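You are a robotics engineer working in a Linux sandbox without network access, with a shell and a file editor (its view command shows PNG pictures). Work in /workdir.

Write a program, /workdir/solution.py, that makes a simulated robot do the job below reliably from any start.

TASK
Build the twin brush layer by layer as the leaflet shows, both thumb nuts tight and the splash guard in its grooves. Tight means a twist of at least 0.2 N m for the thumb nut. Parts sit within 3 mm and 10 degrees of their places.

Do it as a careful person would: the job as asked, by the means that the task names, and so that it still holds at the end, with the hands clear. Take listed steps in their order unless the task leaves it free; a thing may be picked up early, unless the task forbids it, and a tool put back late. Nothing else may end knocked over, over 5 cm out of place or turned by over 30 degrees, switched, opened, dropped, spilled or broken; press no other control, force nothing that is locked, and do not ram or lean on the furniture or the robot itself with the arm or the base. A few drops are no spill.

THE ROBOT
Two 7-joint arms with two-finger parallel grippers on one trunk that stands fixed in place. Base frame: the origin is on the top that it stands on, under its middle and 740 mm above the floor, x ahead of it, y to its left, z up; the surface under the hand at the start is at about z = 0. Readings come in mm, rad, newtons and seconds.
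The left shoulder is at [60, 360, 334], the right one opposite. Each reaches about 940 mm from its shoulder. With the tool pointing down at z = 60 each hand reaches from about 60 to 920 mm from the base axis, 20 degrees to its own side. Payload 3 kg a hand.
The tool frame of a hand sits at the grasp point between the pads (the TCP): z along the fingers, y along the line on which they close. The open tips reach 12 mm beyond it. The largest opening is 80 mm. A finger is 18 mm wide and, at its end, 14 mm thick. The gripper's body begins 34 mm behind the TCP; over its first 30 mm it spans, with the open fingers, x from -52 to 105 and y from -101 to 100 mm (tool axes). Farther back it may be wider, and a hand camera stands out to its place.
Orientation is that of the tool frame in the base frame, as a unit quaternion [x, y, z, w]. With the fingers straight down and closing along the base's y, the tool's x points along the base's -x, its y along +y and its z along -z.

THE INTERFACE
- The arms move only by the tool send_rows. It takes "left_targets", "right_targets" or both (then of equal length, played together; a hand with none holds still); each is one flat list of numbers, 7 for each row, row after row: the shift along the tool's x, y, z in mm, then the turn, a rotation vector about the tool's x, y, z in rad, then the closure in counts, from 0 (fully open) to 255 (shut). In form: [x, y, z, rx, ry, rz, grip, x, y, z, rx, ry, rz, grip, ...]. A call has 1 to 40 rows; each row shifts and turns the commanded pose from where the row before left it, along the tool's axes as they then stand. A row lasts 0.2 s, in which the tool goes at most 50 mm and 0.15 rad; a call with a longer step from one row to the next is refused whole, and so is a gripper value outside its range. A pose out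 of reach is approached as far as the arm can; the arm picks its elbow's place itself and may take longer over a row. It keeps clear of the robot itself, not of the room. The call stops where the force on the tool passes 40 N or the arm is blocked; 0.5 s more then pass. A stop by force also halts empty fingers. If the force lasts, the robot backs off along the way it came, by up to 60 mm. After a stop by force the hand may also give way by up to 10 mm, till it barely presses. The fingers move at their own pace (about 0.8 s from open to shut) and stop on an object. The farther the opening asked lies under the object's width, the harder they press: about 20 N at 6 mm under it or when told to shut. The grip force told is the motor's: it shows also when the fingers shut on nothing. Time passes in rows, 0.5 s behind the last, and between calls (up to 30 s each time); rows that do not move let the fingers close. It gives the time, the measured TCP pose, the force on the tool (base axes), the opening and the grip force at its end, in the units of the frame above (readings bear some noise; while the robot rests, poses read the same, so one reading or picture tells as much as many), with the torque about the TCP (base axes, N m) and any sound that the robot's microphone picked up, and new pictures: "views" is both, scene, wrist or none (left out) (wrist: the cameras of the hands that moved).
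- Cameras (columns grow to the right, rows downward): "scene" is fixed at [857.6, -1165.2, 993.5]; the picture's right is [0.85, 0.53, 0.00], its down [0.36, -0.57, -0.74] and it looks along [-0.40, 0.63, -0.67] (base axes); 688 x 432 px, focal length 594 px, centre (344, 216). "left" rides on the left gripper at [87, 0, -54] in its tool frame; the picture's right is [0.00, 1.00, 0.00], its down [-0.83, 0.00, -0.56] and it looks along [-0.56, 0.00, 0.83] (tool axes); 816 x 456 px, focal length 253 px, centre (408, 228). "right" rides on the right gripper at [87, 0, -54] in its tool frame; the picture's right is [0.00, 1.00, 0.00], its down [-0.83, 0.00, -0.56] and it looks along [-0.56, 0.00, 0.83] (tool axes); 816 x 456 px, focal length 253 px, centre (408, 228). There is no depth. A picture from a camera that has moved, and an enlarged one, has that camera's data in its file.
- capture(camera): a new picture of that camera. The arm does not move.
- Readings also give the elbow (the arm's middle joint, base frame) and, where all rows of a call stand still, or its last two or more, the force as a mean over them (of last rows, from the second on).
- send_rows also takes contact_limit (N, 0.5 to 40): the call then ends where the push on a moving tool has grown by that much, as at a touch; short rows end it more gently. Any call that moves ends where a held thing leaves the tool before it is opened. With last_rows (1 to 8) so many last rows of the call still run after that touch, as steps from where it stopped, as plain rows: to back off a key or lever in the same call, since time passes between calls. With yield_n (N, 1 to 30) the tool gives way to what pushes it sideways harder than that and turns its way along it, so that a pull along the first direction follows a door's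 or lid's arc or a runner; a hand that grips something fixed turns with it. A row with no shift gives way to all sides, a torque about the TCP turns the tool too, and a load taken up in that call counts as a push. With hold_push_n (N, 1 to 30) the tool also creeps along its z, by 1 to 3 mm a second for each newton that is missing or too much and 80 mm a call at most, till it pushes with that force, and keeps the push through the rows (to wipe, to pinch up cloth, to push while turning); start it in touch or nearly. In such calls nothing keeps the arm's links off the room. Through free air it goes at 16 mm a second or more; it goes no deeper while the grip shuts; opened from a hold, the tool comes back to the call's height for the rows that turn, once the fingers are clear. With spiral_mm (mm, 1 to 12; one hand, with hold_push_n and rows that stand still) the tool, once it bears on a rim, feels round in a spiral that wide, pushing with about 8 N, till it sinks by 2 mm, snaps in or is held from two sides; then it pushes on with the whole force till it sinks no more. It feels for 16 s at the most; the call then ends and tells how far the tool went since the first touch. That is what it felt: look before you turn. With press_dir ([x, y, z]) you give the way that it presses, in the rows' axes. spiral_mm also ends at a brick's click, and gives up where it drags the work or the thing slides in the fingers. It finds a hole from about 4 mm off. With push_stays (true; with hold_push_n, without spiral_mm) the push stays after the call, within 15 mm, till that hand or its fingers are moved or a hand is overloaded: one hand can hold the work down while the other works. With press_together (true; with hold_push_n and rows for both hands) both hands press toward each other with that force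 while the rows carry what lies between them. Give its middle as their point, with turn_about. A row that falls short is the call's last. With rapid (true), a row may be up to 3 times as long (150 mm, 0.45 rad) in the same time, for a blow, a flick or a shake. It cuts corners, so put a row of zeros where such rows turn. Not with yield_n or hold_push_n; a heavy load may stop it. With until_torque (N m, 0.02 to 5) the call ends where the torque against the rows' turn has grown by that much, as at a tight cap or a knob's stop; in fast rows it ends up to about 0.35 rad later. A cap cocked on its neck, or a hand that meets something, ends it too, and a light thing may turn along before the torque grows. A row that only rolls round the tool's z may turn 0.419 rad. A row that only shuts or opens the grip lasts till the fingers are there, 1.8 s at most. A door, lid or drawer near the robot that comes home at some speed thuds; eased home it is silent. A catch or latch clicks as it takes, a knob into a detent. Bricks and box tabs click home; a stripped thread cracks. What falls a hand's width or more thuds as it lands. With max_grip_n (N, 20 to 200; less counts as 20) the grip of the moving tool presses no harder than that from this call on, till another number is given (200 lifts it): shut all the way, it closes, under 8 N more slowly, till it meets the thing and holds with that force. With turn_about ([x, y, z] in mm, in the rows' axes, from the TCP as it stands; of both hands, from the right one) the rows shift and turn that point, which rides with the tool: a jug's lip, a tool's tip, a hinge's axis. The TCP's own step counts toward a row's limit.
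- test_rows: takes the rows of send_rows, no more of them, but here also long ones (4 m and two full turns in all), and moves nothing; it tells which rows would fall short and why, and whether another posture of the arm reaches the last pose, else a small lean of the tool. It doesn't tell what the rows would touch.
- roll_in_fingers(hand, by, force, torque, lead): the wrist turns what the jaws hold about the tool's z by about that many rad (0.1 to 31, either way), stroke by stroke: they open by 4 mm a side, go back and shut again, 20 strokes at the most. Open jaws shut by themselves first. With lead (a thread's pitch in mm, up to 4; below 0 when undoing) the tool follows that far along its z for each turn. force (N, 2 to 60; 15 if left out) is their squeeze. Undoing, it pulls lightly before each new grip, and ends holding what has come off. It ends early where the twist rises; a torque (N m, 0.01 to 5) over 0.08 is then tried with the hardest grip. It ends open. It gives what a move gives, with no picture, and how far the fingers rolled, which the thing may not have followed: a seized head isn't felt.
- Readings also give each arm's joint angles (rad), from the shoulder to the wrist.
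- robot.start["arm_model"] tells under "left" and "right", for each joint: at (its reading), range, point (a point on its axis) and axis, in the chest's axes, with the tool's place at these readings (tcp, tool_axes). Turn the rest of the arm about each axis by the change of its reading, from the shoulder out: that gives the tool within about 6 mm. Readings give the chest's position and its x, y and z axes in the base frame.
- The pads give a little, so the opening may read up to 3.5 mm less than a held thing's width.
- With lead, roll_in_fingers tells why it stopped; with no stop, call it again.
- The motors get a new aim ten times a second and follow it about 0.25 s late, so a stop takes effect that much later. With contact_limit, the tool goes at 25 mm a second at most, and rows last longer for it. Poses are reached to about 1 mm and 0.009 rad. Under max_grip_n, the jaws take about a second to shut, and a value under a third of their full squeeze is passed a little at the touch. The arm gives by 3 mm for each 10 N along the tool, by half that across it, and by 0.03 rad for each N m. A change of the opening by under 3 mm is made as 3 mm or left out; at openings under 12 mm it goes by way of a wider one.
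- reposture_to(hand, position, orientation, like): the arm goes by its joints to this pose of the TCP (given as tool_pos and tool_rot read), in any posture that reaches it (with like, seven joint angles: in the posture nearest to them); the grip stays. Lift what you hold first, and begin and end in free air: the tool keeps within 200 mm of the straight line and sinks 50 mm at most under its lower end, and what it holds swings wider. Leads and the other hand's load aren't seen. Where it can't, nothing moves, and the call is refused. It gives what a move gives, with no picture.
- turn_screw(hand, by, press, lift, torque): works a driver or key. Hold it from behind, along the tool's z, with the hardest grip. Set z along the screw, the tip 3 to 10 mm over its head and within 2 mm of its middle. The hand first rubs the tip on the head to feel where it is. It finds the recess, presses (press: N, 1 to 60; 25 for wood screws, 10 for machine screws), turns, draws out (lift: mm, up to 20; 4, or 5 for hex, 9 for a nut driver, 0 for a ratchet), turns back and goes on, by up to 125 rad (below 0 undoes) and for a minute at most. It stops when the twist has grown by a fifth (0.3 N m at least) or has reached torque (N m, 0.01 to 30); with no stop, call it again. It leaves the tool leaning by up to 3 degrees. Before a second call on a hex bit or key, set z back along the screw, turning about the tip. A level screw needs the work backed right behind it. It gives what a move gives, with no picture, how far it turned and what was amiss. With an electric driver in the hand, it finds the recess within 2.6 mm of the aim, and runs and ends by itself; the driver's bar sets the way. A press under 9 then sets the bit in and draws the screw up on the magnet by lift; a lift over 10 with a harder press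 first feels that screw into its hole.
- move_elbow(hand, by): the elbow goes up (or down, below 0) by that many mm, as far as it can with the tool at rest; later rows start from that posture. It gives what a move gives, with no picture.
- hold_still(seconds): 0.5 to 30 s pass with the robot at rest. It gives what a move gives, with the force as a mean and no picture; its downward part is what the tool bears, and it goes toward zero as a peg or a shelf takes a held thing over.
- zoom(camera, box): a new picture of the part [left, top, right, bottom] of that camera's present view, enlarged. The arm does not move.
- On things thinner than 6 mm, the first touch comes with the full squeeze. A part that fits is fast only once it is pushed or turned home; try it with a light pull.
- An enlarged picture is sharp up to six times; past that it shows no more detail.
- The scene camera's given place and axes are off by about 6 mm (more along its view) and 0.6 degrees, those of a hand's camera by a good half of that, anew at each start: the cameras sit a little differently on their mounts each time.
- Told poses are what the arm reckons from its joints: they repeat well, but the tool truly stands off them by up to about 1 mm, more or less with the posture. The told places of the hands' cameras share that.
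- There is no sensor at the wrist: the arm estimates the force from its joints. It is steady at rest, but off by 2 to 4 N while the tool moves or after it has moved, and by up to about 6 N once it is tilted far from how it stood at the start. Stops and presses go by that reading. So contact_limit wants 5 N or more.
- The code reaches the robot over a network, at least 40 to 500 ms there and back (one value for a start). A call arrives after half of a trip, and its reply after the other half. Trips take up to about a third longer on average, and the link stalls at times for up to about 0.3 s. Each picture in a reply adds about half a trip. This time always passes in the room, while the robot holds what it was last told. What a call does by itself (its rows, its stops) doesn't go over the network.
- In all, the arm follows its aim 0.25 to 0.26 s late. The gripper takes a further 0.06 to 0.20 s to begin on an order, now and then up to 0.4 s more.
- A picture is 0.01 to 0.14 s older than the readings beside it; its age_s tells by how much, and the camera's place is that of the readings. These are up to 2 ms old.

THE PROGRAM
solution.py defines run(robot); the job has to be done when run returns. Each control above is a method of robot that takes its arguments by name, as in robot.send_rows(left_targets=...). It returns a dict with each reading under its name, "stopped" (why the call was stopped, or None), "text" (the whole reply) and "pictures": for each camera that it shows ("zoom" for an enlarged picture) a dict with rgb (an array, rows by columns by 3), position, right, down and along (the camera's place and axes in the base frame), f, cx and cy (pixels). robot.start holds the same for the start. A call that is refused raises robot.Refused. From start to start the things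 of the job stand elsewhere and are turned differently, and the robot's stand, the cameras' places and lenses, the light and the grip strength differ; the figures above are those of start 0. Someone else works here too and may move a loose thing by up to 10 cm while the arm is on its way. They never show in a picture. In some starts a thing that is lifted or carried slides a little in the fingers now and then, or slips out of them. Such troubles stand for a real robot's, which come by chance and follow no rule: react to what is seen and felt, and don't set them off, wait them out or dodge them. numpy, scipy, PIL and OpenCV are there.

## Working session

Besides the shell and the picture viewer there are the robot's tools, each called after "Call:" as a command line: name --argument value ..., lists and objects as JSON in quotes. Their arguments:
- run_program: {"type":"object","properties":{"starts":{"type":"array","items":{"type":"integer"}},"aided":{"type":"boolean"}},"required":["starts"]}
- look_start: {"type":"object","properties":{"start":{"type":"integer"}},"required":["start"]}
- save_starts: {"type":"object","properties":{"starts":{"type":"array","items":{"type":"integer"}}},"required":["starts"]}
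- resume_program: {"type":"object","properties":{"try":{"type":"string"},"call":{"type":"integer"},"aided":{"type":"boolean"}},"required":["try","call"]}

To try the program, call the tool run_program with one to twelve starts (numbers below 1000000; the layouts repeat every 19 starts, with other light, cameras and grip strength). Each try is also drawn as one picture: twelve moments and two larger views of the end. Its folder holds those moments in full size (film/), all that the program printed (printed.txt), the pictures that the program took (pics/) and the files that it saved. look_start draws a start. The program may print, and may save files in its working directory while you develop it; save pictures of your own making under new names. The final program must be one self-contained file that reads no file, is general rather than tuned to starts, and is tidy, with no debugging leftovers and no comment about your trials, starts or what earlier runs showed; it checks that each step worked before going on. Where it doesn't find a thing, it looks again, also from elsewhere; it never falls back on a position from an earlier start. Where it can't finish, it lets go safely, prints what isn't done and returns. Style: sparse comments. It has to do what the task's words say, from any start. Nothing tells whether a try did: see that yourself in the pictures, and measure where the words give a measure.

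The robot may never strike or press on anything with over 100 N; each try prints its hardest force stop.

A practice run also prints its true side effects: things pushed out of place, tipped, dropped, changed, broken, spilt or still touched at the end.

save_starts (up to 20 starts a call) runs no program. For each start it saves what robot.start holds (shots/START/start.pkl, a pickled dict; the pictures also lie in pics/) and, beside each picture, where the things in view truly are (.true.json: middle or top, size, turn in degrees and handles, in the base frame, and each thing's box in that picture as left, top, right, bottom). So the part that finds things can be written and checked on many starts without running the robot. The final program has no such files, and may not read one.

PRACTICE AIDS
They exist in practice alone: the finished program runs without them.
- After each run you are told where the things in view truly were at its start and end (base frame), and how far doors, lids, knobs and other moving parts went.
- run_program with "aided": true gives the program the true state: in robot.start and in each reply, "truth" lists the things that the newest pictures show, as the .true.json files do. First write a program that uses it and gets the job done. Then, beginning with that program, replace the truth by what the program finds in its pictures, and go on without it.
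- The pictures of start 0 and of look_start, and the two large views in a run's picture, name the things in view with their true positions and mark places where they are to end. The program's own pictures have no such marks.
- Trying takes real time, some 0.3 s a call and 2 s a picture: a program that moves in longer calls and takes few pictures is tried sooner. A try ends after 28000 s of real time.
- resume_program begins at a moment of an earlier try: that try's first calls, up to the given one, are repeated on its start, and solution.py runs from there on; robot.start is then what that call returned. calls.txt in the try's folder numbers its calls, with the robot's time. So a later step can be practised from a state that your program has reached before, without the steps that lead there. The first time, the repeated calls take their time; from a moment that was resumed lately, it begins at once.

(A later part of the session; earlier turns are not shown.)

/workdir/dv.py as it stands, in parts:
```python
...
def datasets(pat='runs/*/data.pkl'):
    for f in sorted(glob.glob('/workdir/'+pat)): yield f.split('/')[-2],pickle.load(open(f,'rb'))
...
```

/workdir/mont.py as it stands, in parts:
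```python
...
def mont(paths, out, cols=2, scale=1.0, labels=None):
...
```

View /workdir/v/a.png

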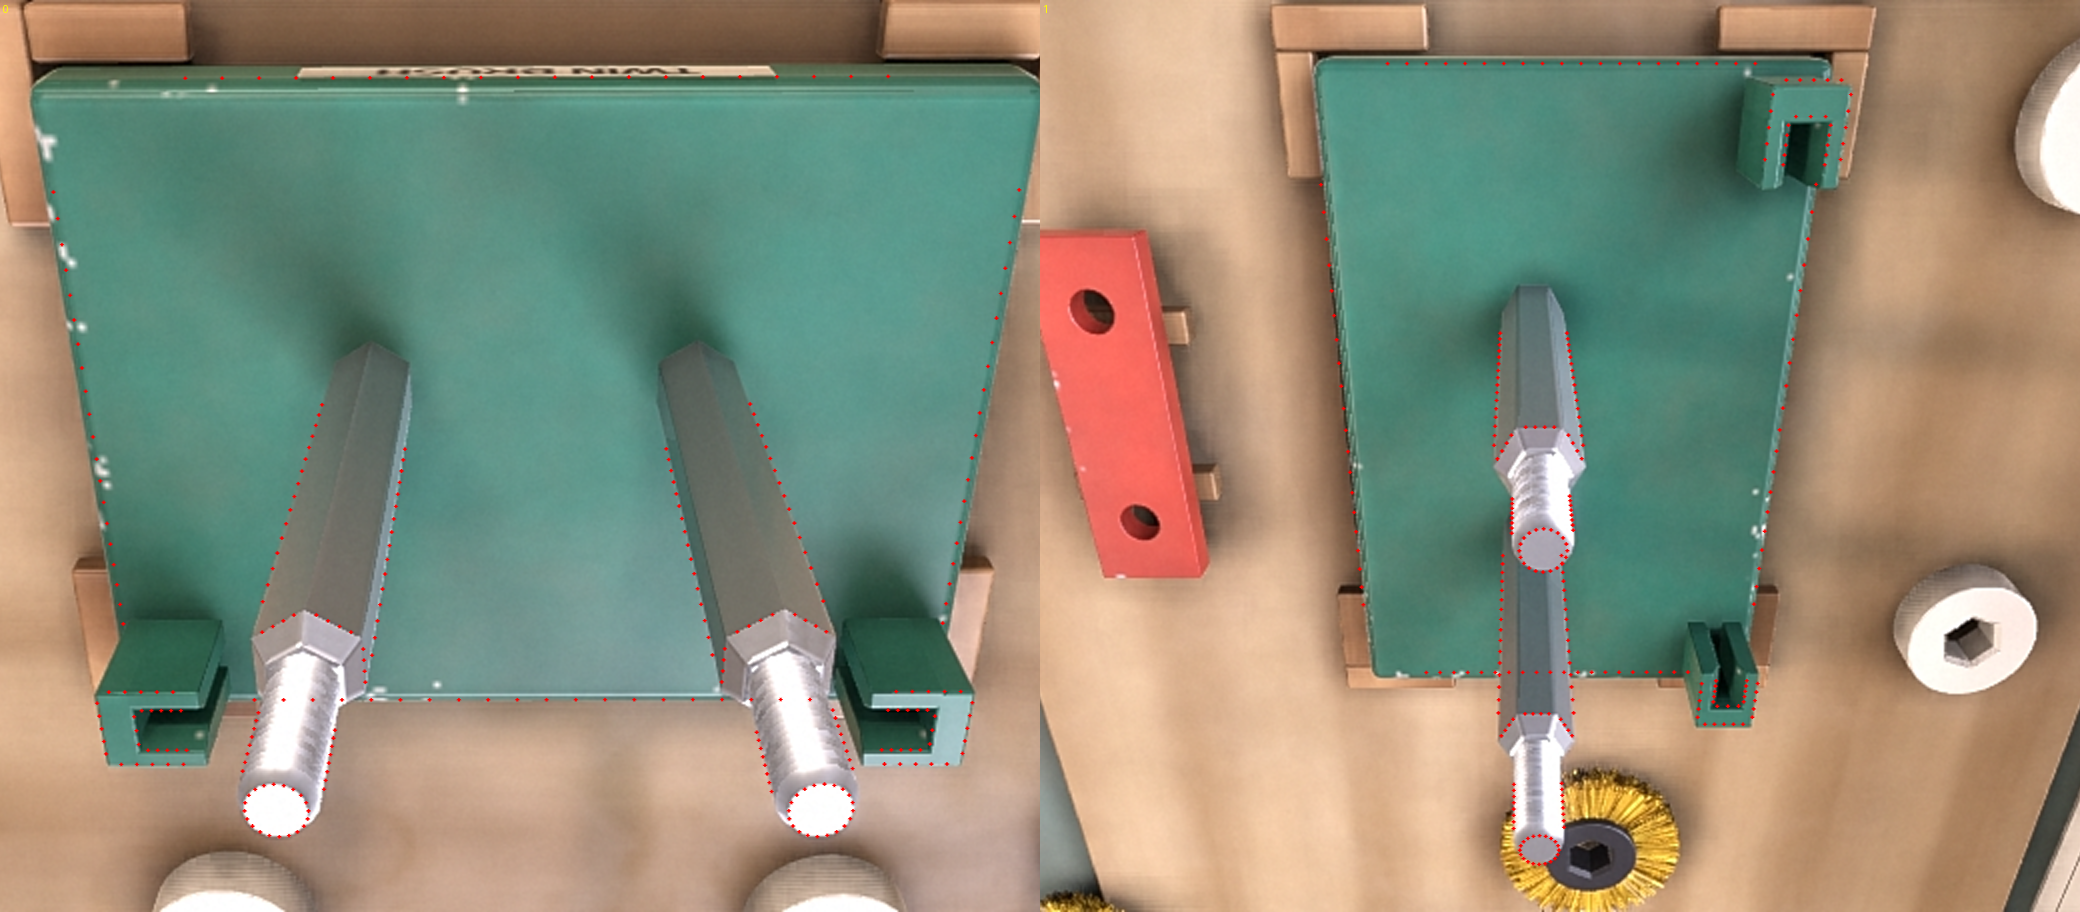

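```bash
cd /workdir; ls; ls src runs; wc -l src/*; cat src/a_head.py src/a_const.py src/b_geom.py src/c_arm.py
```

```text
basefit.pkl
dv.py
fitbase.py
lib0.py
mont.py
pics
runs
shots
solution.py
src
start0
t2.py
tri.py
v
runs:
002_start2
003_start2
004_start2
005_start2
006_start2
007_start17
008_start17
009_start1
009_start13
009_start16
009_start4
009_start5
009_start9

src:
a_const.py
a_head.py
b_geom.py
c_arm.py
d_fit.py
dev_collect.py
    6 src/a_const.py
   11 src/a_head.py
   87 src/b_geom.py
  156 src/c_arm.py
  159 src/d_fit.py
   44 src/dev_collect.py
  463 total
"""Builds the twin brush: seven layers on two hex shafts, bridge bar, two thumb nuts, splash guard.

Lengths are in mm, poses are 4x4 matrices in the robot's base frame.
"""
import itertools

import cv2
import numpy as np
from scipy.optimize import least_squares
from scipy.spatial.transform import Rotation

UP = np.array([0.0, 0.0, 1.0])
FULL_OPENING = 80.0
WRIST_BACK, WRIST_ASIDE = 207.0, 88.0
TRAVEL_Z = 195.0


# ---------------------------------------------------------------- geometry

def pose(position=(0, 0, 0), rotvec=(0, 0, 0)):
    T = np.eye(4)
    T[:3, :3] = Rotation.from_rotvec(np.array(rotvec, float)).as_matrix()
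    T[:3, 3] = position
    return T


def level(position, yaw=0.0):
    return pose(position, (0, 0, yaw))


def shifted(T, by):
    return pose(by) @ T


def raised_to(T, z):
    return shifted(T, (0, 0, z - T[2, 3]))


def apply(T, points):
    return np.asarray(points, float) @ T[:3, :3].T + T[:3, 3]


def inverse(T):
    return np.linalg.inv(T)


def unit(v):
    return v / np.maximum(np.linalg.norm(v, axis=-1, keepdims=True), 1e-9)


def wrap(angle, period=2 * np.pi):
    return (angle + period / 2) % period - period / 2


def heading(v):
    return np.arctan2(v[1], v[0])


def gap(a, b):
    """Level distance between two points."""
    return float(np.hypot(a[0] - b[0], a[1] - b[1]))


def rotvec_of(T):
    return Rotation.from_matrix(T[:3, :3]).as_rotvec()


def swing(a, b):
    """The shortest rotation vector from direction a to direction b."""
    axis = np.cross(a, b)
    return unit(axis) * np.arctan2(np.linalg.norm(axis), np.dot(a, b))


def tilt_of(T):
    return float(np.arccos(np.clip(T[2, 2], -1, 1)))


def hand_pose(position, yaw, tilt=(0, 0, 0)):
    """Fingers down, the camera's side towards yaw, then tilted about the base axes."""
    return pose(position, tilt) @ level((0, 0, 0), yaw) @ pose(rotvec=(np.pi, 0, 0))


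def yaw_and_tilt(T):
    tilt = swing(-UP, T[:3, 2])
    return heading(Rotation.from_rotvec(-tilt).apply(T[:3, 0].copy())), tilt


def grid(*spans, step):
    axes = [np.linspace(a, b, int(np.ceil((b - a) / step)) + 1) for a, b in spans]
    return np.stack(np.meshgrid(*axes, indexing='ij'), -1).reshape(-1, len(spans))


def ring_points(radius, z, count):
    a = np.arange(count) * 2 * np.pi / count
    return np.c_[radius * np.cos(a), radius * np.sin(a), np.full(count, z)]


def column(radius, bottom, top, step=5.0):
    count = int(max(8, 2 * np.pi * radius / step))
    wall = [ring_points(radius, z, count) for (z,) in grid((bottom, top), step=step)]
    lid = [ring_points(r, top, count) for r in np.arange(0, radius, 7.0)]
    return np.vstack(wall + lid)


# ---------------------------------------------------------------- arms

class Trouble(Exception):
    """A step went wrong."""


class View:
    """A picture with the pose of the camera that took it."""

    def __init__(self, picture, correction=np.eye(4)):
        self.rgb = np.asarray(picture['rgb'])
        self.told = np.eye(4)
        self.told[:3] = np.c_[picture['right'], picture['down'], picture['along'], picture['position']]
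        self.told[:3, :3] = Rotation.from_matrix(self.told[:3, :3]).as_matrix()
        self.camera = self.told @ correction
        self.f, self.centre = float(picture['f']), np.array([picture['cx'], picture['cy']], float) - 0.5
        self.size = np.array(self.rgb.shape[1::-1])

    @property
    def eye(self):
        return self.camera[:3, 3]

    def depth(self, points):
        return (np.asarray(points, float) - self.eye) @ self.camera[:3, 2]

    def project(self, points):
        q = (np.asarray(points, float) - self.eye) @ self.camera[:3, :3]
        return self.centre + self.f * q[..., :2] / np.maximum(q[..., 2:], 1e-3)

    def shows(self, points, border=2):
        px = self.project(points)
        return (self.depth(points) > 1) & np.all((px >= border) & (px < self.size - border), -1)


class Arm:
    def __init__(self, robot, name, shared):
        self.robot, self.name, self.shared = robot, name, shared
        start = robot.start
        self.shoulder = np.add(start['chest position'], start['arm_model'][name]['point'][0])
        self.easy_roll = np.pi / 4 if name == 'right' else -np.pi / 4
        self.aim = self.pose
        self.mount = inverse(self.pose) @ View(start['pictures'][name]).told
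        self.correction = np.eye(4)
        self.calibrated = False
        self.width = FULL_OPENING

    def read(self, key):
        return np.array(self.shared['readings'][f'{self.name}_{key}'], float)

    @property
    def pose(self):
        T = pose(self.read('tool_pos'))
        T[:3, :3] = Rotation.from_quat(self.read('tool_rot')).as_matrix()
        return T

    @property
    def opening(self):
        return float(self.read('opening'))

    def roll(self, T):
        """The hand's turn away from the middle of the wrist's range."""
        return wrap(yaw_and_tilt(T)[0] - np.pi - heading(T[:3, 3] - self.shoulder) - self.easy_roll)

    def fold(self, T):
        """Distance from the shoulder to the wrist joint."""
        z = T[:3, 2]
        back = T[:3, 3] - WRIST_BACK * z - self.shoulder
        along = back @ z
        return float(np.hypot(along, np.linalg.norm(back - along * z) - WRIST_ASIDE))

    def path(self, goals, step, turn):
        """Poses through the goals, rolling the way that stays within the wrist's range."""
        poses, here = [], self.aim
        for goal in goals:
            (yaw, tilt), (end_yaw, end_tilt) = yaw_and_tilt(here), yaw_and_tilt(goal)
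            a, b = here[:3, 3], goal[:3, 3]
            by = self.roll(goal) - self.roll(here) + wrap(heading(b - self.shoulder) - heading(a - self.shoulder))
            angle = np.hypot(by, np.linalg.norm(end_tilt - tilt))
            count = int(max(1, np.ceil(np.linalg.norm(b - a) / step), np.ceil(angle / turn)))
            for k in np.arange(1, count + 1) / count:
                poses.append(hand_pose(a + k * (b - a), yaw + k * by, tilt + k * (end_tilt - tilt)))
            here = goal
        return poses

    def rows(self, poses):
        grip = float(round(255 * (1 - np.clip(self.width / FULL_OPENING, 0, 1))))
        steps = [inverse(a) @ b for a, b in zip([self.aim] + poses, poses)]
        return {f'{self.name}_targets': [float(x) for s in steps for x in (*s[:3, 3], *rotvec_of(s), grip)]}

    def reaches(self, *goals):
        try:
            reply = self.robot.test_rows(**self.rows(self.path(goals, 400, 0.7)))
        except self.robot.Refused:
            return False
        return 'short' not in reply['text']

    def note(self, reply, aim=None):
        """Takes over the readings and keeps track of the commanded pose, which the arm follows within 1 mm."""
        self.shared['readings'] = reply
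        miss = inverse(self.aim if aim is None else aim) @ self.pose
        off = np.linalg.norm(miss[:3, 3]) > 3 or np.linalg.norm(rotvec_of(miss)) > 0.03
        if aim is None or reply['stopped'] or off:
            self.aim = self.pose
        else:
            self.aim = aim @ pose(0.25 * miss[:3, 3], 0.25 * rotvec_of(miss))
        return not reply['stopped'] and not off

    def move(self, *goals, step=45.0, turn=0.13, **options):
        """True if the hand got there without a stop."""
        poses = self.path(goals, step, turn)
        for k in range(0, len(poses), 40):
            part = poses[k:k + 40]
            if not self.note(self.robot.send_rows(**self.rows(part), **options), part[-1]):
                return False
        return True

    def go(self, *goals, **options):
        if not self.move(*goals, **options):
            raise Trouble(f'the {self.name} arm did not get where it was sent')

    def settle(self, goal, tolerance=0.45):
        """Works off the joints' friction till the hand stands at the goal."""
        for _ in range(5):
            miss = inverse(goal) @ self.pose
            if np.linalg.norm(miss[:2, 3]) < tolerance and np.linalg.norm(rotvec_of(miss)) < 0.008:
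                return
            self.go(goal @ pose((0, 0, -1.5)), goal @ pose(-0.4 * miss[:3, 3], -0.4 * rotvec_of(miss)))

    def grip(self, width):
        self.width = width
        self.note(self.robot.send_rows(**self.rows([self.aim])), self.aim)

    def raise_elbow(self):
        if abs(self.read('joint angles')[2]) > 0.7:
            try:
                self.note(self.robot.move_elbow(hand=self.name, by=200), self.aim)
            except self.robot.Refused:
                pass

    def tool_in(self, view):
        return view.told @ inverse(self.mount)

    def look(self):
        return View(self.robot.capture(camera=self.name)['pictures'][self.name], self.correction)

    def zoom(self, points):
        """An enlarged picture that holds these points."""
        whole = View(self.robot.start['pictures'][self.name])
        whole.camera = self.pose @ self.mount @ self.correction
        px = np.clip(whole.project(points), 0, whole.size)
        size = np.clip(np.max(np.ptp(px, axis=0) / whole.size), 1 / 6, 1) * whole.size
        corner = np.clip((px.min(0) + px.max(0) - size) / 2, 0, whole.size - size)
        box = [int(round(x)) for x in (*corner, *(corner + size))]
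        return View(self.robot.zoom(camera=self.name, box=box)['pictures']['zoom'], self.correction)
```

```bash
cd /workdir; cat src/d_fit.py src/dev_collect.py dv.py fitbase.py mont.py
```

```text
# ---------------------------------------------------------------- fitting outlines to pictures
# A model is a function of the eye's place (in the thing's axes) that gives rows [point, tangent] of its visible edges.

def line(a, b, step=2.0):
    a, b = np.array(a, float), np.array(b, float)
    count = max(2, int(round(np.linalg.norm(b - a) / step)))
    k = 0.08 + 0.84 * (np.arange(count)[:, None] + 0.5) / count
    return np.c_[a + k * (b - a), np.tile(unit(b - a), (count, 1))]


def polygon(corners, step=2.0):
    return np.vstack([line(a, b, step) for a, b in zip(corners, np.roll(corners, -1, 0))])


def rectangle(x0, x1, y0, y1, z, step=3.0):
    return polygon(np.array([(x0, y0, z), (x1, y0, z), (x1, y1, z), (x0, y1, z)]), step)


def circle(radius, z, count=48, x=0.0):
    p = ring_points(1.0, 0.0, count)
    return np.c_[p * radius + (x, 0, z), np.cross(UP, p)]


def facing(rim, eye):
    """Those rows of a level, anticlockwise rim whose outer wall faces the eye."""
    return np.sum(np.cross(rim[:, 3:], UP) * (eye - rim[:, :3]), 1) > 0


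def flanks(radius, bottom, top, eye, x=0.0, step=2.0):
    """The two outlines of an upright cylinder."""
    towards = eye - (x, 0, 0)
    spread = np.arccos(min(1.0, radius / max(np.hypot(*towards[:2]), 1e-6)))
    if spread < 0.5:
        return np.zeros((0, 6))
    feet = [np.array([x + radius * np.cos(a), radius * np.sin(a), 0]) for a in heading(towards) + np.array([spread, -spread])]
    return np.vstack([line(p + bottom * UP, p + top * UP, step) for p in feet])


def beside_pole(edges, eye, x, radius, bottom, top):
    """Those rows that an upright pole at (x, 0) does not hide."""
    ray = eye - edges[:, :3]
    offset = (x, 0) - edges[:, :2]
    k = np.sum(offset * ray[:, :2], 1) / np.maximum(np.sum(ray[:, :2] ** 2, 1), 1e-6)
    k = np.clip(k, np.maximum((bottom - edges[:, 2]) / ray[:, 2], 0), np.maximum((top - edges[:, 2]) / ray[:, 2], 0))
    return (np.linalg.norm(k[:, None] * ray[:, :2] - offset, axis=1) > radius) | (edges[:, 2] > top)


def trace(view, edges, T):
    """Pixels and picture normals of edges placed by T."""
    points = apply(T, edges[:, :3])
    px = view.project(points)
    along = unit(view.project(points + 0.3 * edges[:, 3:] @ T[:3, :3].T) - px)
    return px, np.c_[-along[:, 1], along[:, 0]]


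def visible(view, model, T):
    edges = model(apply(inverse(T), view.eye))
    return edges[view.shows(apply(T, edges[:, :3]))]


def pixels_per_mm(view, T):
    return view.f / max(float(view.depth(T[:3, 3])), 20.0)


def toned(view):
    if not hasattr(view, 'toned'):
        view.toned = cv2.GaussianBlur(np.sqrt(view.rgb.astype(np.float32) + 4), (0, 0), 1.0)
    return view.toned


def edge_maps(view, shrink, bins=12):
    """For each direction, how clearly an edge with that normal lies at or near each pixel."""
    small = cv2.resize(toned(view), None, fx=1 / shrink, fy=1 / shrink, interpolation=cv2.INTER_AREA)
    gx, gy = (cv2.Sobel(small, cv2.CV_32F, *d, scale=1 / 8) for d in ((1, 0), (0, 1)))
    xx, xy, yy = (np.sum(a * b, 2) for a, b in ((gx, gx), (gx, gy), (gy, gy)))
    size = np.sqrt(xx + yy)
    clear = size / (size + 0.35) * (size > 0.75 * cv2.dilate(size, np.ones((3, 3), np.uint8)))
    angle = 0.5 * np.arctan2(2 * xy, xx - yy)
    maps = [clear * np.abs(np.cos(angle - k * np.pi / bins)) ** 12 for k in range(bins)]
    maps = [cv2.GaussianBlur(cv2.dilate(m, np.ones((2, 2), np.uint8)), (0, 0), 0.9) for m in maps]
    return np.stack(maps)


def search(view, model, guesses, shifts, keep, grain=0.7):
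    """The best few of the guessed poses, each tried at all the shifts."""
    shrink = max(1.0, grain * pixels_per_mm(view, guesses[0]))
    maps = edge_maps(view, shrink)
    bins, height, width = maps.shape
    found = []
    for T in guesses:
        edges = model(apply(inverse(T), view.eye))
        edges = edges[::1 + len(edges) // 160]
        direction = np.round(heading(trace(view, edges, T)[1].T) * bins / np.pi).astype(int) % bins
        px = (view.project(apply(T, edges[:, :3]) + shifts[:, None]) + 0.5) / shrink
        x, y = np.floor(px + 0.5).astype(int).transpose(2, 0, 1)
        inside = (x >= 0) & (x < width) & (y >= 0) & (y < height)
        score = np.mean(maps[direction, np.clip(y, 0, height - 1), np.clip(x, 0, width - 1)] * inside, 1)
        found.append((score.max(), shifted(T, shifts[score.argmax()])))
    return [T for _, T in sorted(found, key=lambda f: -f[0])[:keep]]


def match(view, edges, T, reach):
    """For each edge row the nearest strong picture edge within reach (px): place, normal, weight."""
    px, normal = trace(view, edges, T)
    steps = np.arange(-np.ceil(reach) - 2, np.ceil(reach) + 3)
    profile = 0
    for side in (-2, 0, 2):
        at = (px + side * normal[:, ::-1] * (1, -1))[:, None] + steps[:, None] * normal[:, None]
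        profile = profile + cv2.remap(toned(view), at.astype(np.float32), None, cv2.INTER_LINEAR,
                                      borderMode=cv2.BORDER_REPLICATE) / 3
    slope = np.linalg.norm(profile[:, 2:] - profile[:, :-2], axis=2) / 2
    before, here, after = slope[:, :-2], slope[:, 1:-1], slope[:, 2:]
    worth = (here >= before) * (here > after) * here / (here + 0.5) * np.exp(-0.5 * (steps[2:-2] / (0.8 * reach)) ** 2)
    at = (np.arange(len(px)), worth.argmax(1))
    bend = np.minimum(before[at] - 2 * here[at] + after[at], -1e-6)
    offset = steps[2:-2][at[1]] + np.clip(0.5 * (before[at] - after[at]) / bend, -0.5, 0.5)
    weight = (worth[at] > 0) * here[at] ** 2 / (here[at] ** 2 + 0.2 ** 2)
    return px + offset[:, None] * normal, normal, weight


def support(view, model, T):
    """The share of the model's edges that the picture bears out."""
    edges = visible(view, model, T)
    if len(edges) < 12:
        return 0.0
    tolerance = max(1.0, 0.15 * pixels_per_mm(view, T))
    target, normal, weight = match(view, edges, T, 2 * tolerance)
    miss = np.sum((trace(view, edges, T)[0] - target) * normal, 1)
    whole = len(model(apply(inverse(T), view.eye)))
    return float(np.sum(weight * np.exp(-0.5 * (miss / tolerance) ** 2)) / max(len(edges), 0.7 * whole))


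def refine(views, model, T, reaches=(1.6, 1.0, 0.6, 0.4, 0.3), free=(0, 1, 2, 3, 4, 5)):
    """Pulls the model onto the picture edges; reaches in mm, free among its own shifts and turns."""
    free = list(free)
    for reach in reaches:
        rows, misses = [], []
        for view in views:
            edges = visible(view, model, T)
            if len(edges) < 12:
                continue
            pixels = max(2.0, reach * pixels_per_mm(view, T))
            target, normal, weight = match(view, edges, T, pixels)
            miss = np.sum((target - trace(view, edges, T)[0]) * normal, 1)
            weight = np.sqrt(weight / (1 + (miss / (0.35 * pixels)) ** 2))
            q = (apply(T, edges[:, :3]) - view.eye) @ view.camera[:3, :3]
            pull = np.c_[normal, -np.sum(normal * q[:, :2], 1) / q[:, 2]] * view.f / q[:, 2:]
            pull = pull @ view.camera[:3, :3].T @ T[:3, :3]
            rows.append(np.c_[pull, np.cross(edges[:, :3], pull)][:, free] * weight[:, None])
            misses.append(miss * weight)
        if not rows:
            break
        J, miss = np.vstack(rows), np.concatenate(misses)
        change = np.zeros(6)
        change[free] = np.linalg.solve(J.T @ J + np.diag(np.repeat([0.1, 40.0], 3)[free]), J.T @ miss)
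        T = T @ pose(change[:3], change[3:])
    return T


import pickle, time
def run(robot):
    shared={'readings':robot.start}; t0=time.time()
    L,R=Arm(robot,'left',shared),Arm(robot,'right',shared)
    truth=robot.start['truth']
    bar=[t for t in truth if t['name']=='bridge bar'][0]
    B=level((bar['centre'][0]+70.9,bar['centre'][1]+70.9,0),np.radians(-45))
    data={}
    def keep(name,v): data[name]=v.__dict__
    def at(u,v,z,yaw): return hand_pose(apply(B,(u,v,z)),np.radians(yaw-45))
    def mv(a,*g):
        if not a.move(*g): print('short',g[-1][:3,3].round(),a.shared['readings']['stopped'])
    mv(L,raised_to(L.pose,400),hand_pose((280,260,420),np.pi))
    mv(R,raised_to(R.pose,330))
    for n,q in dict(A=(150,-20,330,180),D=(0,-20,330,270),B=(-150,0,330,0),C=(-280,150,330,0)).items():
        mv(R,at(*q)); keep('survey'+n,R.look())
    allt={}
    G=[t for t in truth if t['name']=='splash guard']
    gc=np.array(G[0]['centre']) if G else apply(B,(-305,100,59))
    gp=apply(level(gc,np.radians(-45)),grid((-75,75),(-10,10),(-55,55),step=200))
    mv(R,hand_pose(gc+[-40,-40,150],np.radians(225))); keep('guard0',R.zoom(gp))
    mv(R,hand_pose(gc+[0,0,130],np.radians(135))); keep('guard1',R.zoom(gp))
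    mv(R,at(0,0,210,270)); R.raise_elbow()
    bp=apply(B,np.vstack([grid((-85,85),(-55,70),(20,20),step=200),grid((-35,35),(-8,8),(150,150),step=200)]))
    for n,y in enumerate((270,180,0,60)):
        mv(R,at(0,0,210,y)); keep('base%d'%n,R.zoom(bp))
    mv(R,at(0,0,290,0)); keep('base4',R.zoom(bp))
    T=at(0,10,210,270)@pose(rotvec=(0,0.4,0)); mv(R,T); keep('base5',R.zoom(bp))
    mv(R,at(0,-100,195,270)); keep('bar0',R.zoom(apply(B,grid((-50,50),(-125,-75),(25,25),step=200))))
    truth=robot.capture(camera='scene')['truth']
    mv(R,at(0,0,210,270))
    things=[t for t in truth if t['name'][:3] in('blu','yel','spa','thu')]
    things.sort(key=lambda t:-(t['tilt']>0)-2*(t['name'][0]=='t')-1.5*(gap(t['centre'],gc)<110))
    things=sorted(things[:7],key=lambda t:t['centre'][0]-t['centre'][1])
    for i,t in enumerate(things):
        c=np.array(t['centre']); d=c-R.shoulder; d[2]=0; r=np.linalg.norm(d)
        p=c+unit(d)*max(0,310-r); 
        if np.hypot(*p[:2])<150: p[0]=160
        T=hand_pose((p[0],p[1],165),heading(d)+np.pi+(0.5 if i%2 else 0))
        if not R.reaches(T): continue
        mv(R,T); keep('part%d'%i,R.zoom(c+grid((-42,42),(-42,42),(5,5),step=100))); data['part%d'%i]['truth']=t
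    data['truth']=truth; data['B']=B
    pickle.dump(data,open('data.pkl','wb'))
    print('real',time.time()-t0,shared['readings']['time'])
import pickle,glob,sys,numpy as np
sys.path.insert(0,'/workdir')
from mont import mont
import os
SRC='/workdir/src/'
def load_src(*names):
    g={}
    exec(compile(''.join(open(SRC+n).read() for n in names),'core','exec'),g); return g
def datasets(pat='runs/*/data.pkl'):
    for f in sorted(glob.glob('/workdir/'+pat)): yield f.split('/')[-2],pickle.load(open(f,'rb'))
def mkview(View,d):
    v=View.__new__(View); v.__dict__.update(d); return v
from dv import *
import cv2
g=load_src('a_head.py','a_const.py','b_geom.py','c_arm.py','d_fit.py'); globals().update(g)
D=dict(sx=26,hexR=6.93,sh=117,tr=4,tipr=3,tipz=145,a=72,f=45,b=60,top=25,p0=57.,p1=72.,q0=42,q1=58,pz=49,g1=67,gv0=47,gv1=53)
def groups(d,eye):
    G={}
    for s in (-1,1):
        x=s*d['sx']
        c=np.roll(ring_points(d['hexR'],d['sh'],12),-1,0)[::2]+(x,0,0)
        nrm=c+np.roll(c,-1,0)-2*np.array([x,0,d['sh']]); fr=np.sum(nrm*(eye-c),1)>0
        G['sil%d'%s]=np.vstack([line(c[i]*(1,1,0)+(0,0,35),c[i],5) for i in range(6) if fr[i]!=fr[i-1]])
        G['shoulder%d'%s]=np.vstack([np.c_[c[i]+k*(c[(i+1)%6]-c[i]),unit(c[(i+1)%6]-c[i])] if 0 else np.r_[c[i]+k*(c[(i+1)%6]-c[i]),unit(c[(i+1)%6]-c[i])] for i in range(6) if fr[i] for k in (.2,.4,.6,.8)])
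        G['thr%d'%s]=flanks(d['tr'],127,142,eye,x)
        G['tip%d'%s]=circle(d['tipr'],d['tipz'],20,x)
        z=d['pz']; P=lambda u,v:np.array([s*u,v,z])
        def ln(a,b,n=5): k=np.linspace(.15,.85,n)[:,None]; return np.c_[a+k*(b-a),np.tile(unit(b-a),(n,1))]
        G['post%d'%s]=np.vstack([ln(P(d['p0'],d['q0']),P(d['p1'],d['q0'])),ln(P(d['p1'],d['q0']),P(d['p1'],d['q1'])),ln(P(d['p1'],d['q1']),P(d['p0'],d['q1']))])
        G['groove%d'%s]=np.vstack([ln(P(d['p0'],d['gv0']),P(d['g1'],d['gv0'])),ln(P(d['g1'],d['gv0']),P(d['g1'],d['gv1']),3),ln(P(d['g1'],d['gv1']),P(d['p0'],d['gv1']))])
    z=d['top'];a=d['a']
    Q=[np.array(q,float) for q in ((-a,-d['f'],z),(a,-d['f'],z),(a,d['b'],z),(-a,d['b'],z))]
    G['plate']=np.vstack([ln(Q[i],Q[(i+1)%4],20) for i in range(4)])
    return G
def model_for(d): return lambda eye: np.vstack(list(groups(d,eye).values()))
def overlay(v,edges,T,col=(255,0,0),k=2):
    im=cv2.resize(v.rgb,None,fx=k,fy=k,interpolation=cv2.INTER_CUBIC)
    for p in (trace(v,edges,T)[0]+.5)*k-.5: cv2.circle(im,(int(round(p[0]*16)),int(round(p[1]*16))),20,col,-1,cv2.LINE_AA,4)
    return im
if __name__=='__main__':
    S=[]
    for n,d in datasets():
        vs=[mkview(View,d['base%d'%i]) for i in range(6)]
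        S.append([n,vs,[search(v,model_for(D),[d['B']],grid((-8,8),(-8,8),(-6,6),step=1.2),1,grain=1.0)[0] for v in vs]])
    keys=[k for k in D if k!='sx']
    for it,reach in enumerate((2,1.5,1,1,.7,.5,.4)):
        obs=[]
        for n,vs,Ts in S:
            for i,v in enumerate(vs):
                Ts[i]=T=refine([v],model_for(D),Ts[i],(reach,reach),free=(0,1,2,5) if it<2 else range(6))
                eye=apply(inverse(T),v.eye); e=model_for(D)(eye)
                t,nr,w=match(v,e,T,max(2,reach*pixels_per_mm(v,T))); w=w*v.shows(apply(T,e[:,:3]))
                obs.append((v,T,eye,t,nr,np.sqrt(w)))
        rows=[];mis=[]
        for v,T,eye,t,nr,w in obs:
            f=lambda d,T:np.sum((trace(v,model_for(d)(eye),T)[0]-t)*nr,1)
            r=f(D,T); w=w/np.sqrt(1+(r/(reach*1.0))**2)
            try: Jd=np.array([(f({**D,k:D[k]+1e-3},T)-r)/1e-3 for k in keys]).T*w[:,None]
            except ValueError: continue
            Jp=np.array([(f(D,T@pose(x[:3],x[3:]))-r)/1e-5 for x in np.eye(6)*1e-5]).T*w[:,None]
            Pj=lambda A:A-Jp@np.linalg.lstsq(Jp,A,rcond=None)[0]
            rows.append(Pj(Jd));mis.append(Pj(r*w))
        J=np.vstack(rows);r=np.concatenate(mis); reg=np.array([1e6 if k=='tipz' else 1 for k in keys])
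        dx=-np.linalg.solve(J.T@J+np.diag(reg),J.T@r)
        for k,x in zip(keys,dx): D[k]+=x
        print(reach,r.std().round(3),{k:round(float(x),2) for k,x in D.items()})
    n,vs,Ts=S[1]
    mont([overlay(vs[i],visible(vs[i],model_for(D),Ts[i]),Ts[i])[:,300:1340] for i in (0,1)],'v/a.png',2,1)
    pickle.dump((D,[(n,Ts) for n,vs,Ts in S]),open('basefit.pkl','wb'))
import sys
from PIL import Image, ImageDraw
def mont(paths, out, cols=2, scale=1.0, labels=None):
    ims=[Image.open(p).convert('RGB') if isinstance(p,str) else (p if isinstance(p,Image.Image) else Image.fromarray(p)) for p in paths]
    ims=[i.resize((int(i.width*scale),int(i.height*scale)),Image.LANCZOS) for i in ims]
    w=max(i.width for i in ims);h=max(i.height for i in ims)
    rows=(len(ims)+cols-1)//cols
    M=Image.new('RGB',(w*cols,h*rows))
    for k,i in enumerate(ims):
        M.paste(i,((k%cols)*w,(k//cols)*h))
        t=labels[k] if labels else (paths[k] if isinstance(paths[k],str) else str(k))
        ImageDraw.Draw(M).text(((k%cols)*w+3,(k//cols)*h+3),str(t)[-40:],fill=(255,255,0))
    M.save(out)
if __name__=='__main__':
    mont(sys.argv[4:],sys.argv[1],int(sys.argv[2]),float(sys.argv[3]))
```

View /workdir/start0/pics/000_scene.png

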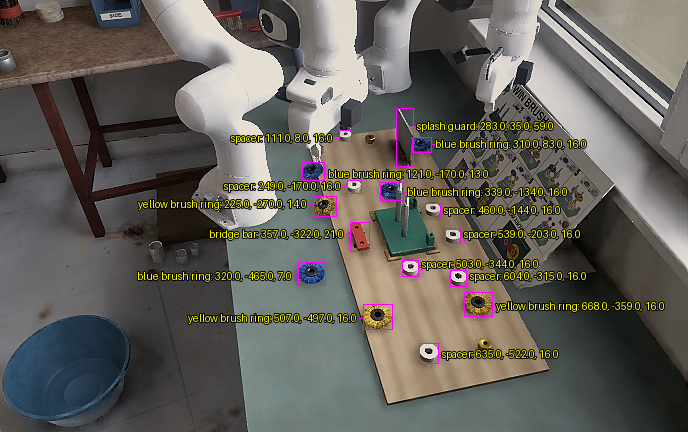

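```bash
cd /workdir; cat > /tmp/s.py <<'E'
from dv import *
for n,d in datasets():
    if n.endswith('start4'):
        mont([d[k]['rgb'] for k in ('surveyA','surveyD','surveyB','surveyC')],'v/a.png',2,1)
        for t in d['truth']: print(t)
E
PYTHONPATH=. python3 /tmp/s.py | cut -c1-330
```

```text
{'name': 'blue brush ring', 'centre': [203.0, -193.0, 16.0], 'size': [57.0, 58.0, 14.0], 'yaw': 90.0, 'tilt': 0, 'foot_top_z': [9.0, 23.0]}
{'name': 'spacer', 'centre': [626.0, -404.0, 16.0], 'size': [34.0, 35.0, 14.0], 'yaw': 176.0, 'tilt': 0, 'foot_top_z': [9.0, 23.0]}
{'name': 'yellow brush ring', 'centre': [441.0, -570.0, 7.0], 'size': [57.0, 58.0, 14.0], 'yaw': 141.0, 'tilt': 0, 'foot_top_z': [0.0, 14.0]}
{'name': 'spacer', 'centre': [438.0, -59.0, 16.0], 'size': [34.0, 35.0, 14.0], 'yaw': 157.0, 'tilt': 0, 'foot_top_z': [9.0, 23.0]}
{'name': 'blue brush ring', 'centre': [339.0, -134.0, 16.0], 'size': [57.0, 58.0, 14.0], 'yaw': -23.0, 'tilt': 0, 'foot_top_z': [9.0, 23.0]}
{'name': 'spacer', 'centre': [590.0, -226.0, 16.0], 'size': [34.0, 35.0, 14.0], 'yaw': 152.0, 'tilt': 0, 'foot_top_z': [9.0, 23.0]}
{'name': 'yellow brush ring', 'centre': [544.0, -340.0, 16.0], 'size': [57.0, 58.0, 14.0], 'yaw': -12.0, 'tilt': 0, 'foot_top_z': [9.0, 23.0]}
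{'name': 'spacer', 'centre': [244.0, -23.0, 16.0], 'size': [34.0, 35.0, 14.0], 'yaw': -72.0, 'tilt': 0, 'foot_top_z': [9.0, 23.0]}
{'name': 'blue brush ring', 'centre': [270.0, -341.0, 10.0], 'size': [57.0, 58.0, 14.0], 'yaw': 111.0, 'tilt': 10, 'foot_top_z': [-4.0, 23.0]}
{'name': 'spacer', 'centre': [667.0, -346.0, 16.0], 'size': [34.0, 35.0, 14.0], 'yaw': -167.0, 'tilt': 0, 'foot_top_z': [9.0, 23.0]}
{'name': 'yellow brush ring', 'centre': [544.0, -474.0, 16.0], 'size': [57.0, 58.0, 14.0], 'yaw': 10.0, 'tilt': 0, 'foot_top_z': [9.0, 23.0]}
{'name': 'spacer', 'centre': [78.0, -126.0, 13.0], 'size': [34.0, 35.0, 14.0], 'yaw': -173.0, 'tilt': 22, 'foot_top_z': [-3.0, 29.0]}
{'name': 'blue brush ring', 'centre': [327.0, 95.0, 15.0], 'size': [57.0, 58.0, 14.0], 'yaw': 128.0, 'tilt': 21, 'foot_top_z': [-3.0, 33.0]}
{'name': 'spacer', 'centre': [624.0, -514.0, 16.0], 'size': [34.0, 35.0, 14.0], 'yaw': -106.0, 'tilt': 0, 'foot_top_z': [9.0, 23.0]}
{'name': 'bridge bar', 'centre': [357.0, -322.0, 21.0], 'size': [84.0, 26.0, 9.0], 'yaw': -45.0, 'tilt': 0, 'foot_top_z': [16.0, 25.0]}
{'name': 'splash guard', 'centre': [283.0, 35.0, 59.0], 'size': [131.0, 4.0, 100.0], 'yaw': -45.0, 'tilt': 0, 'foot_top_z': [9.0, 109.0]}
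```

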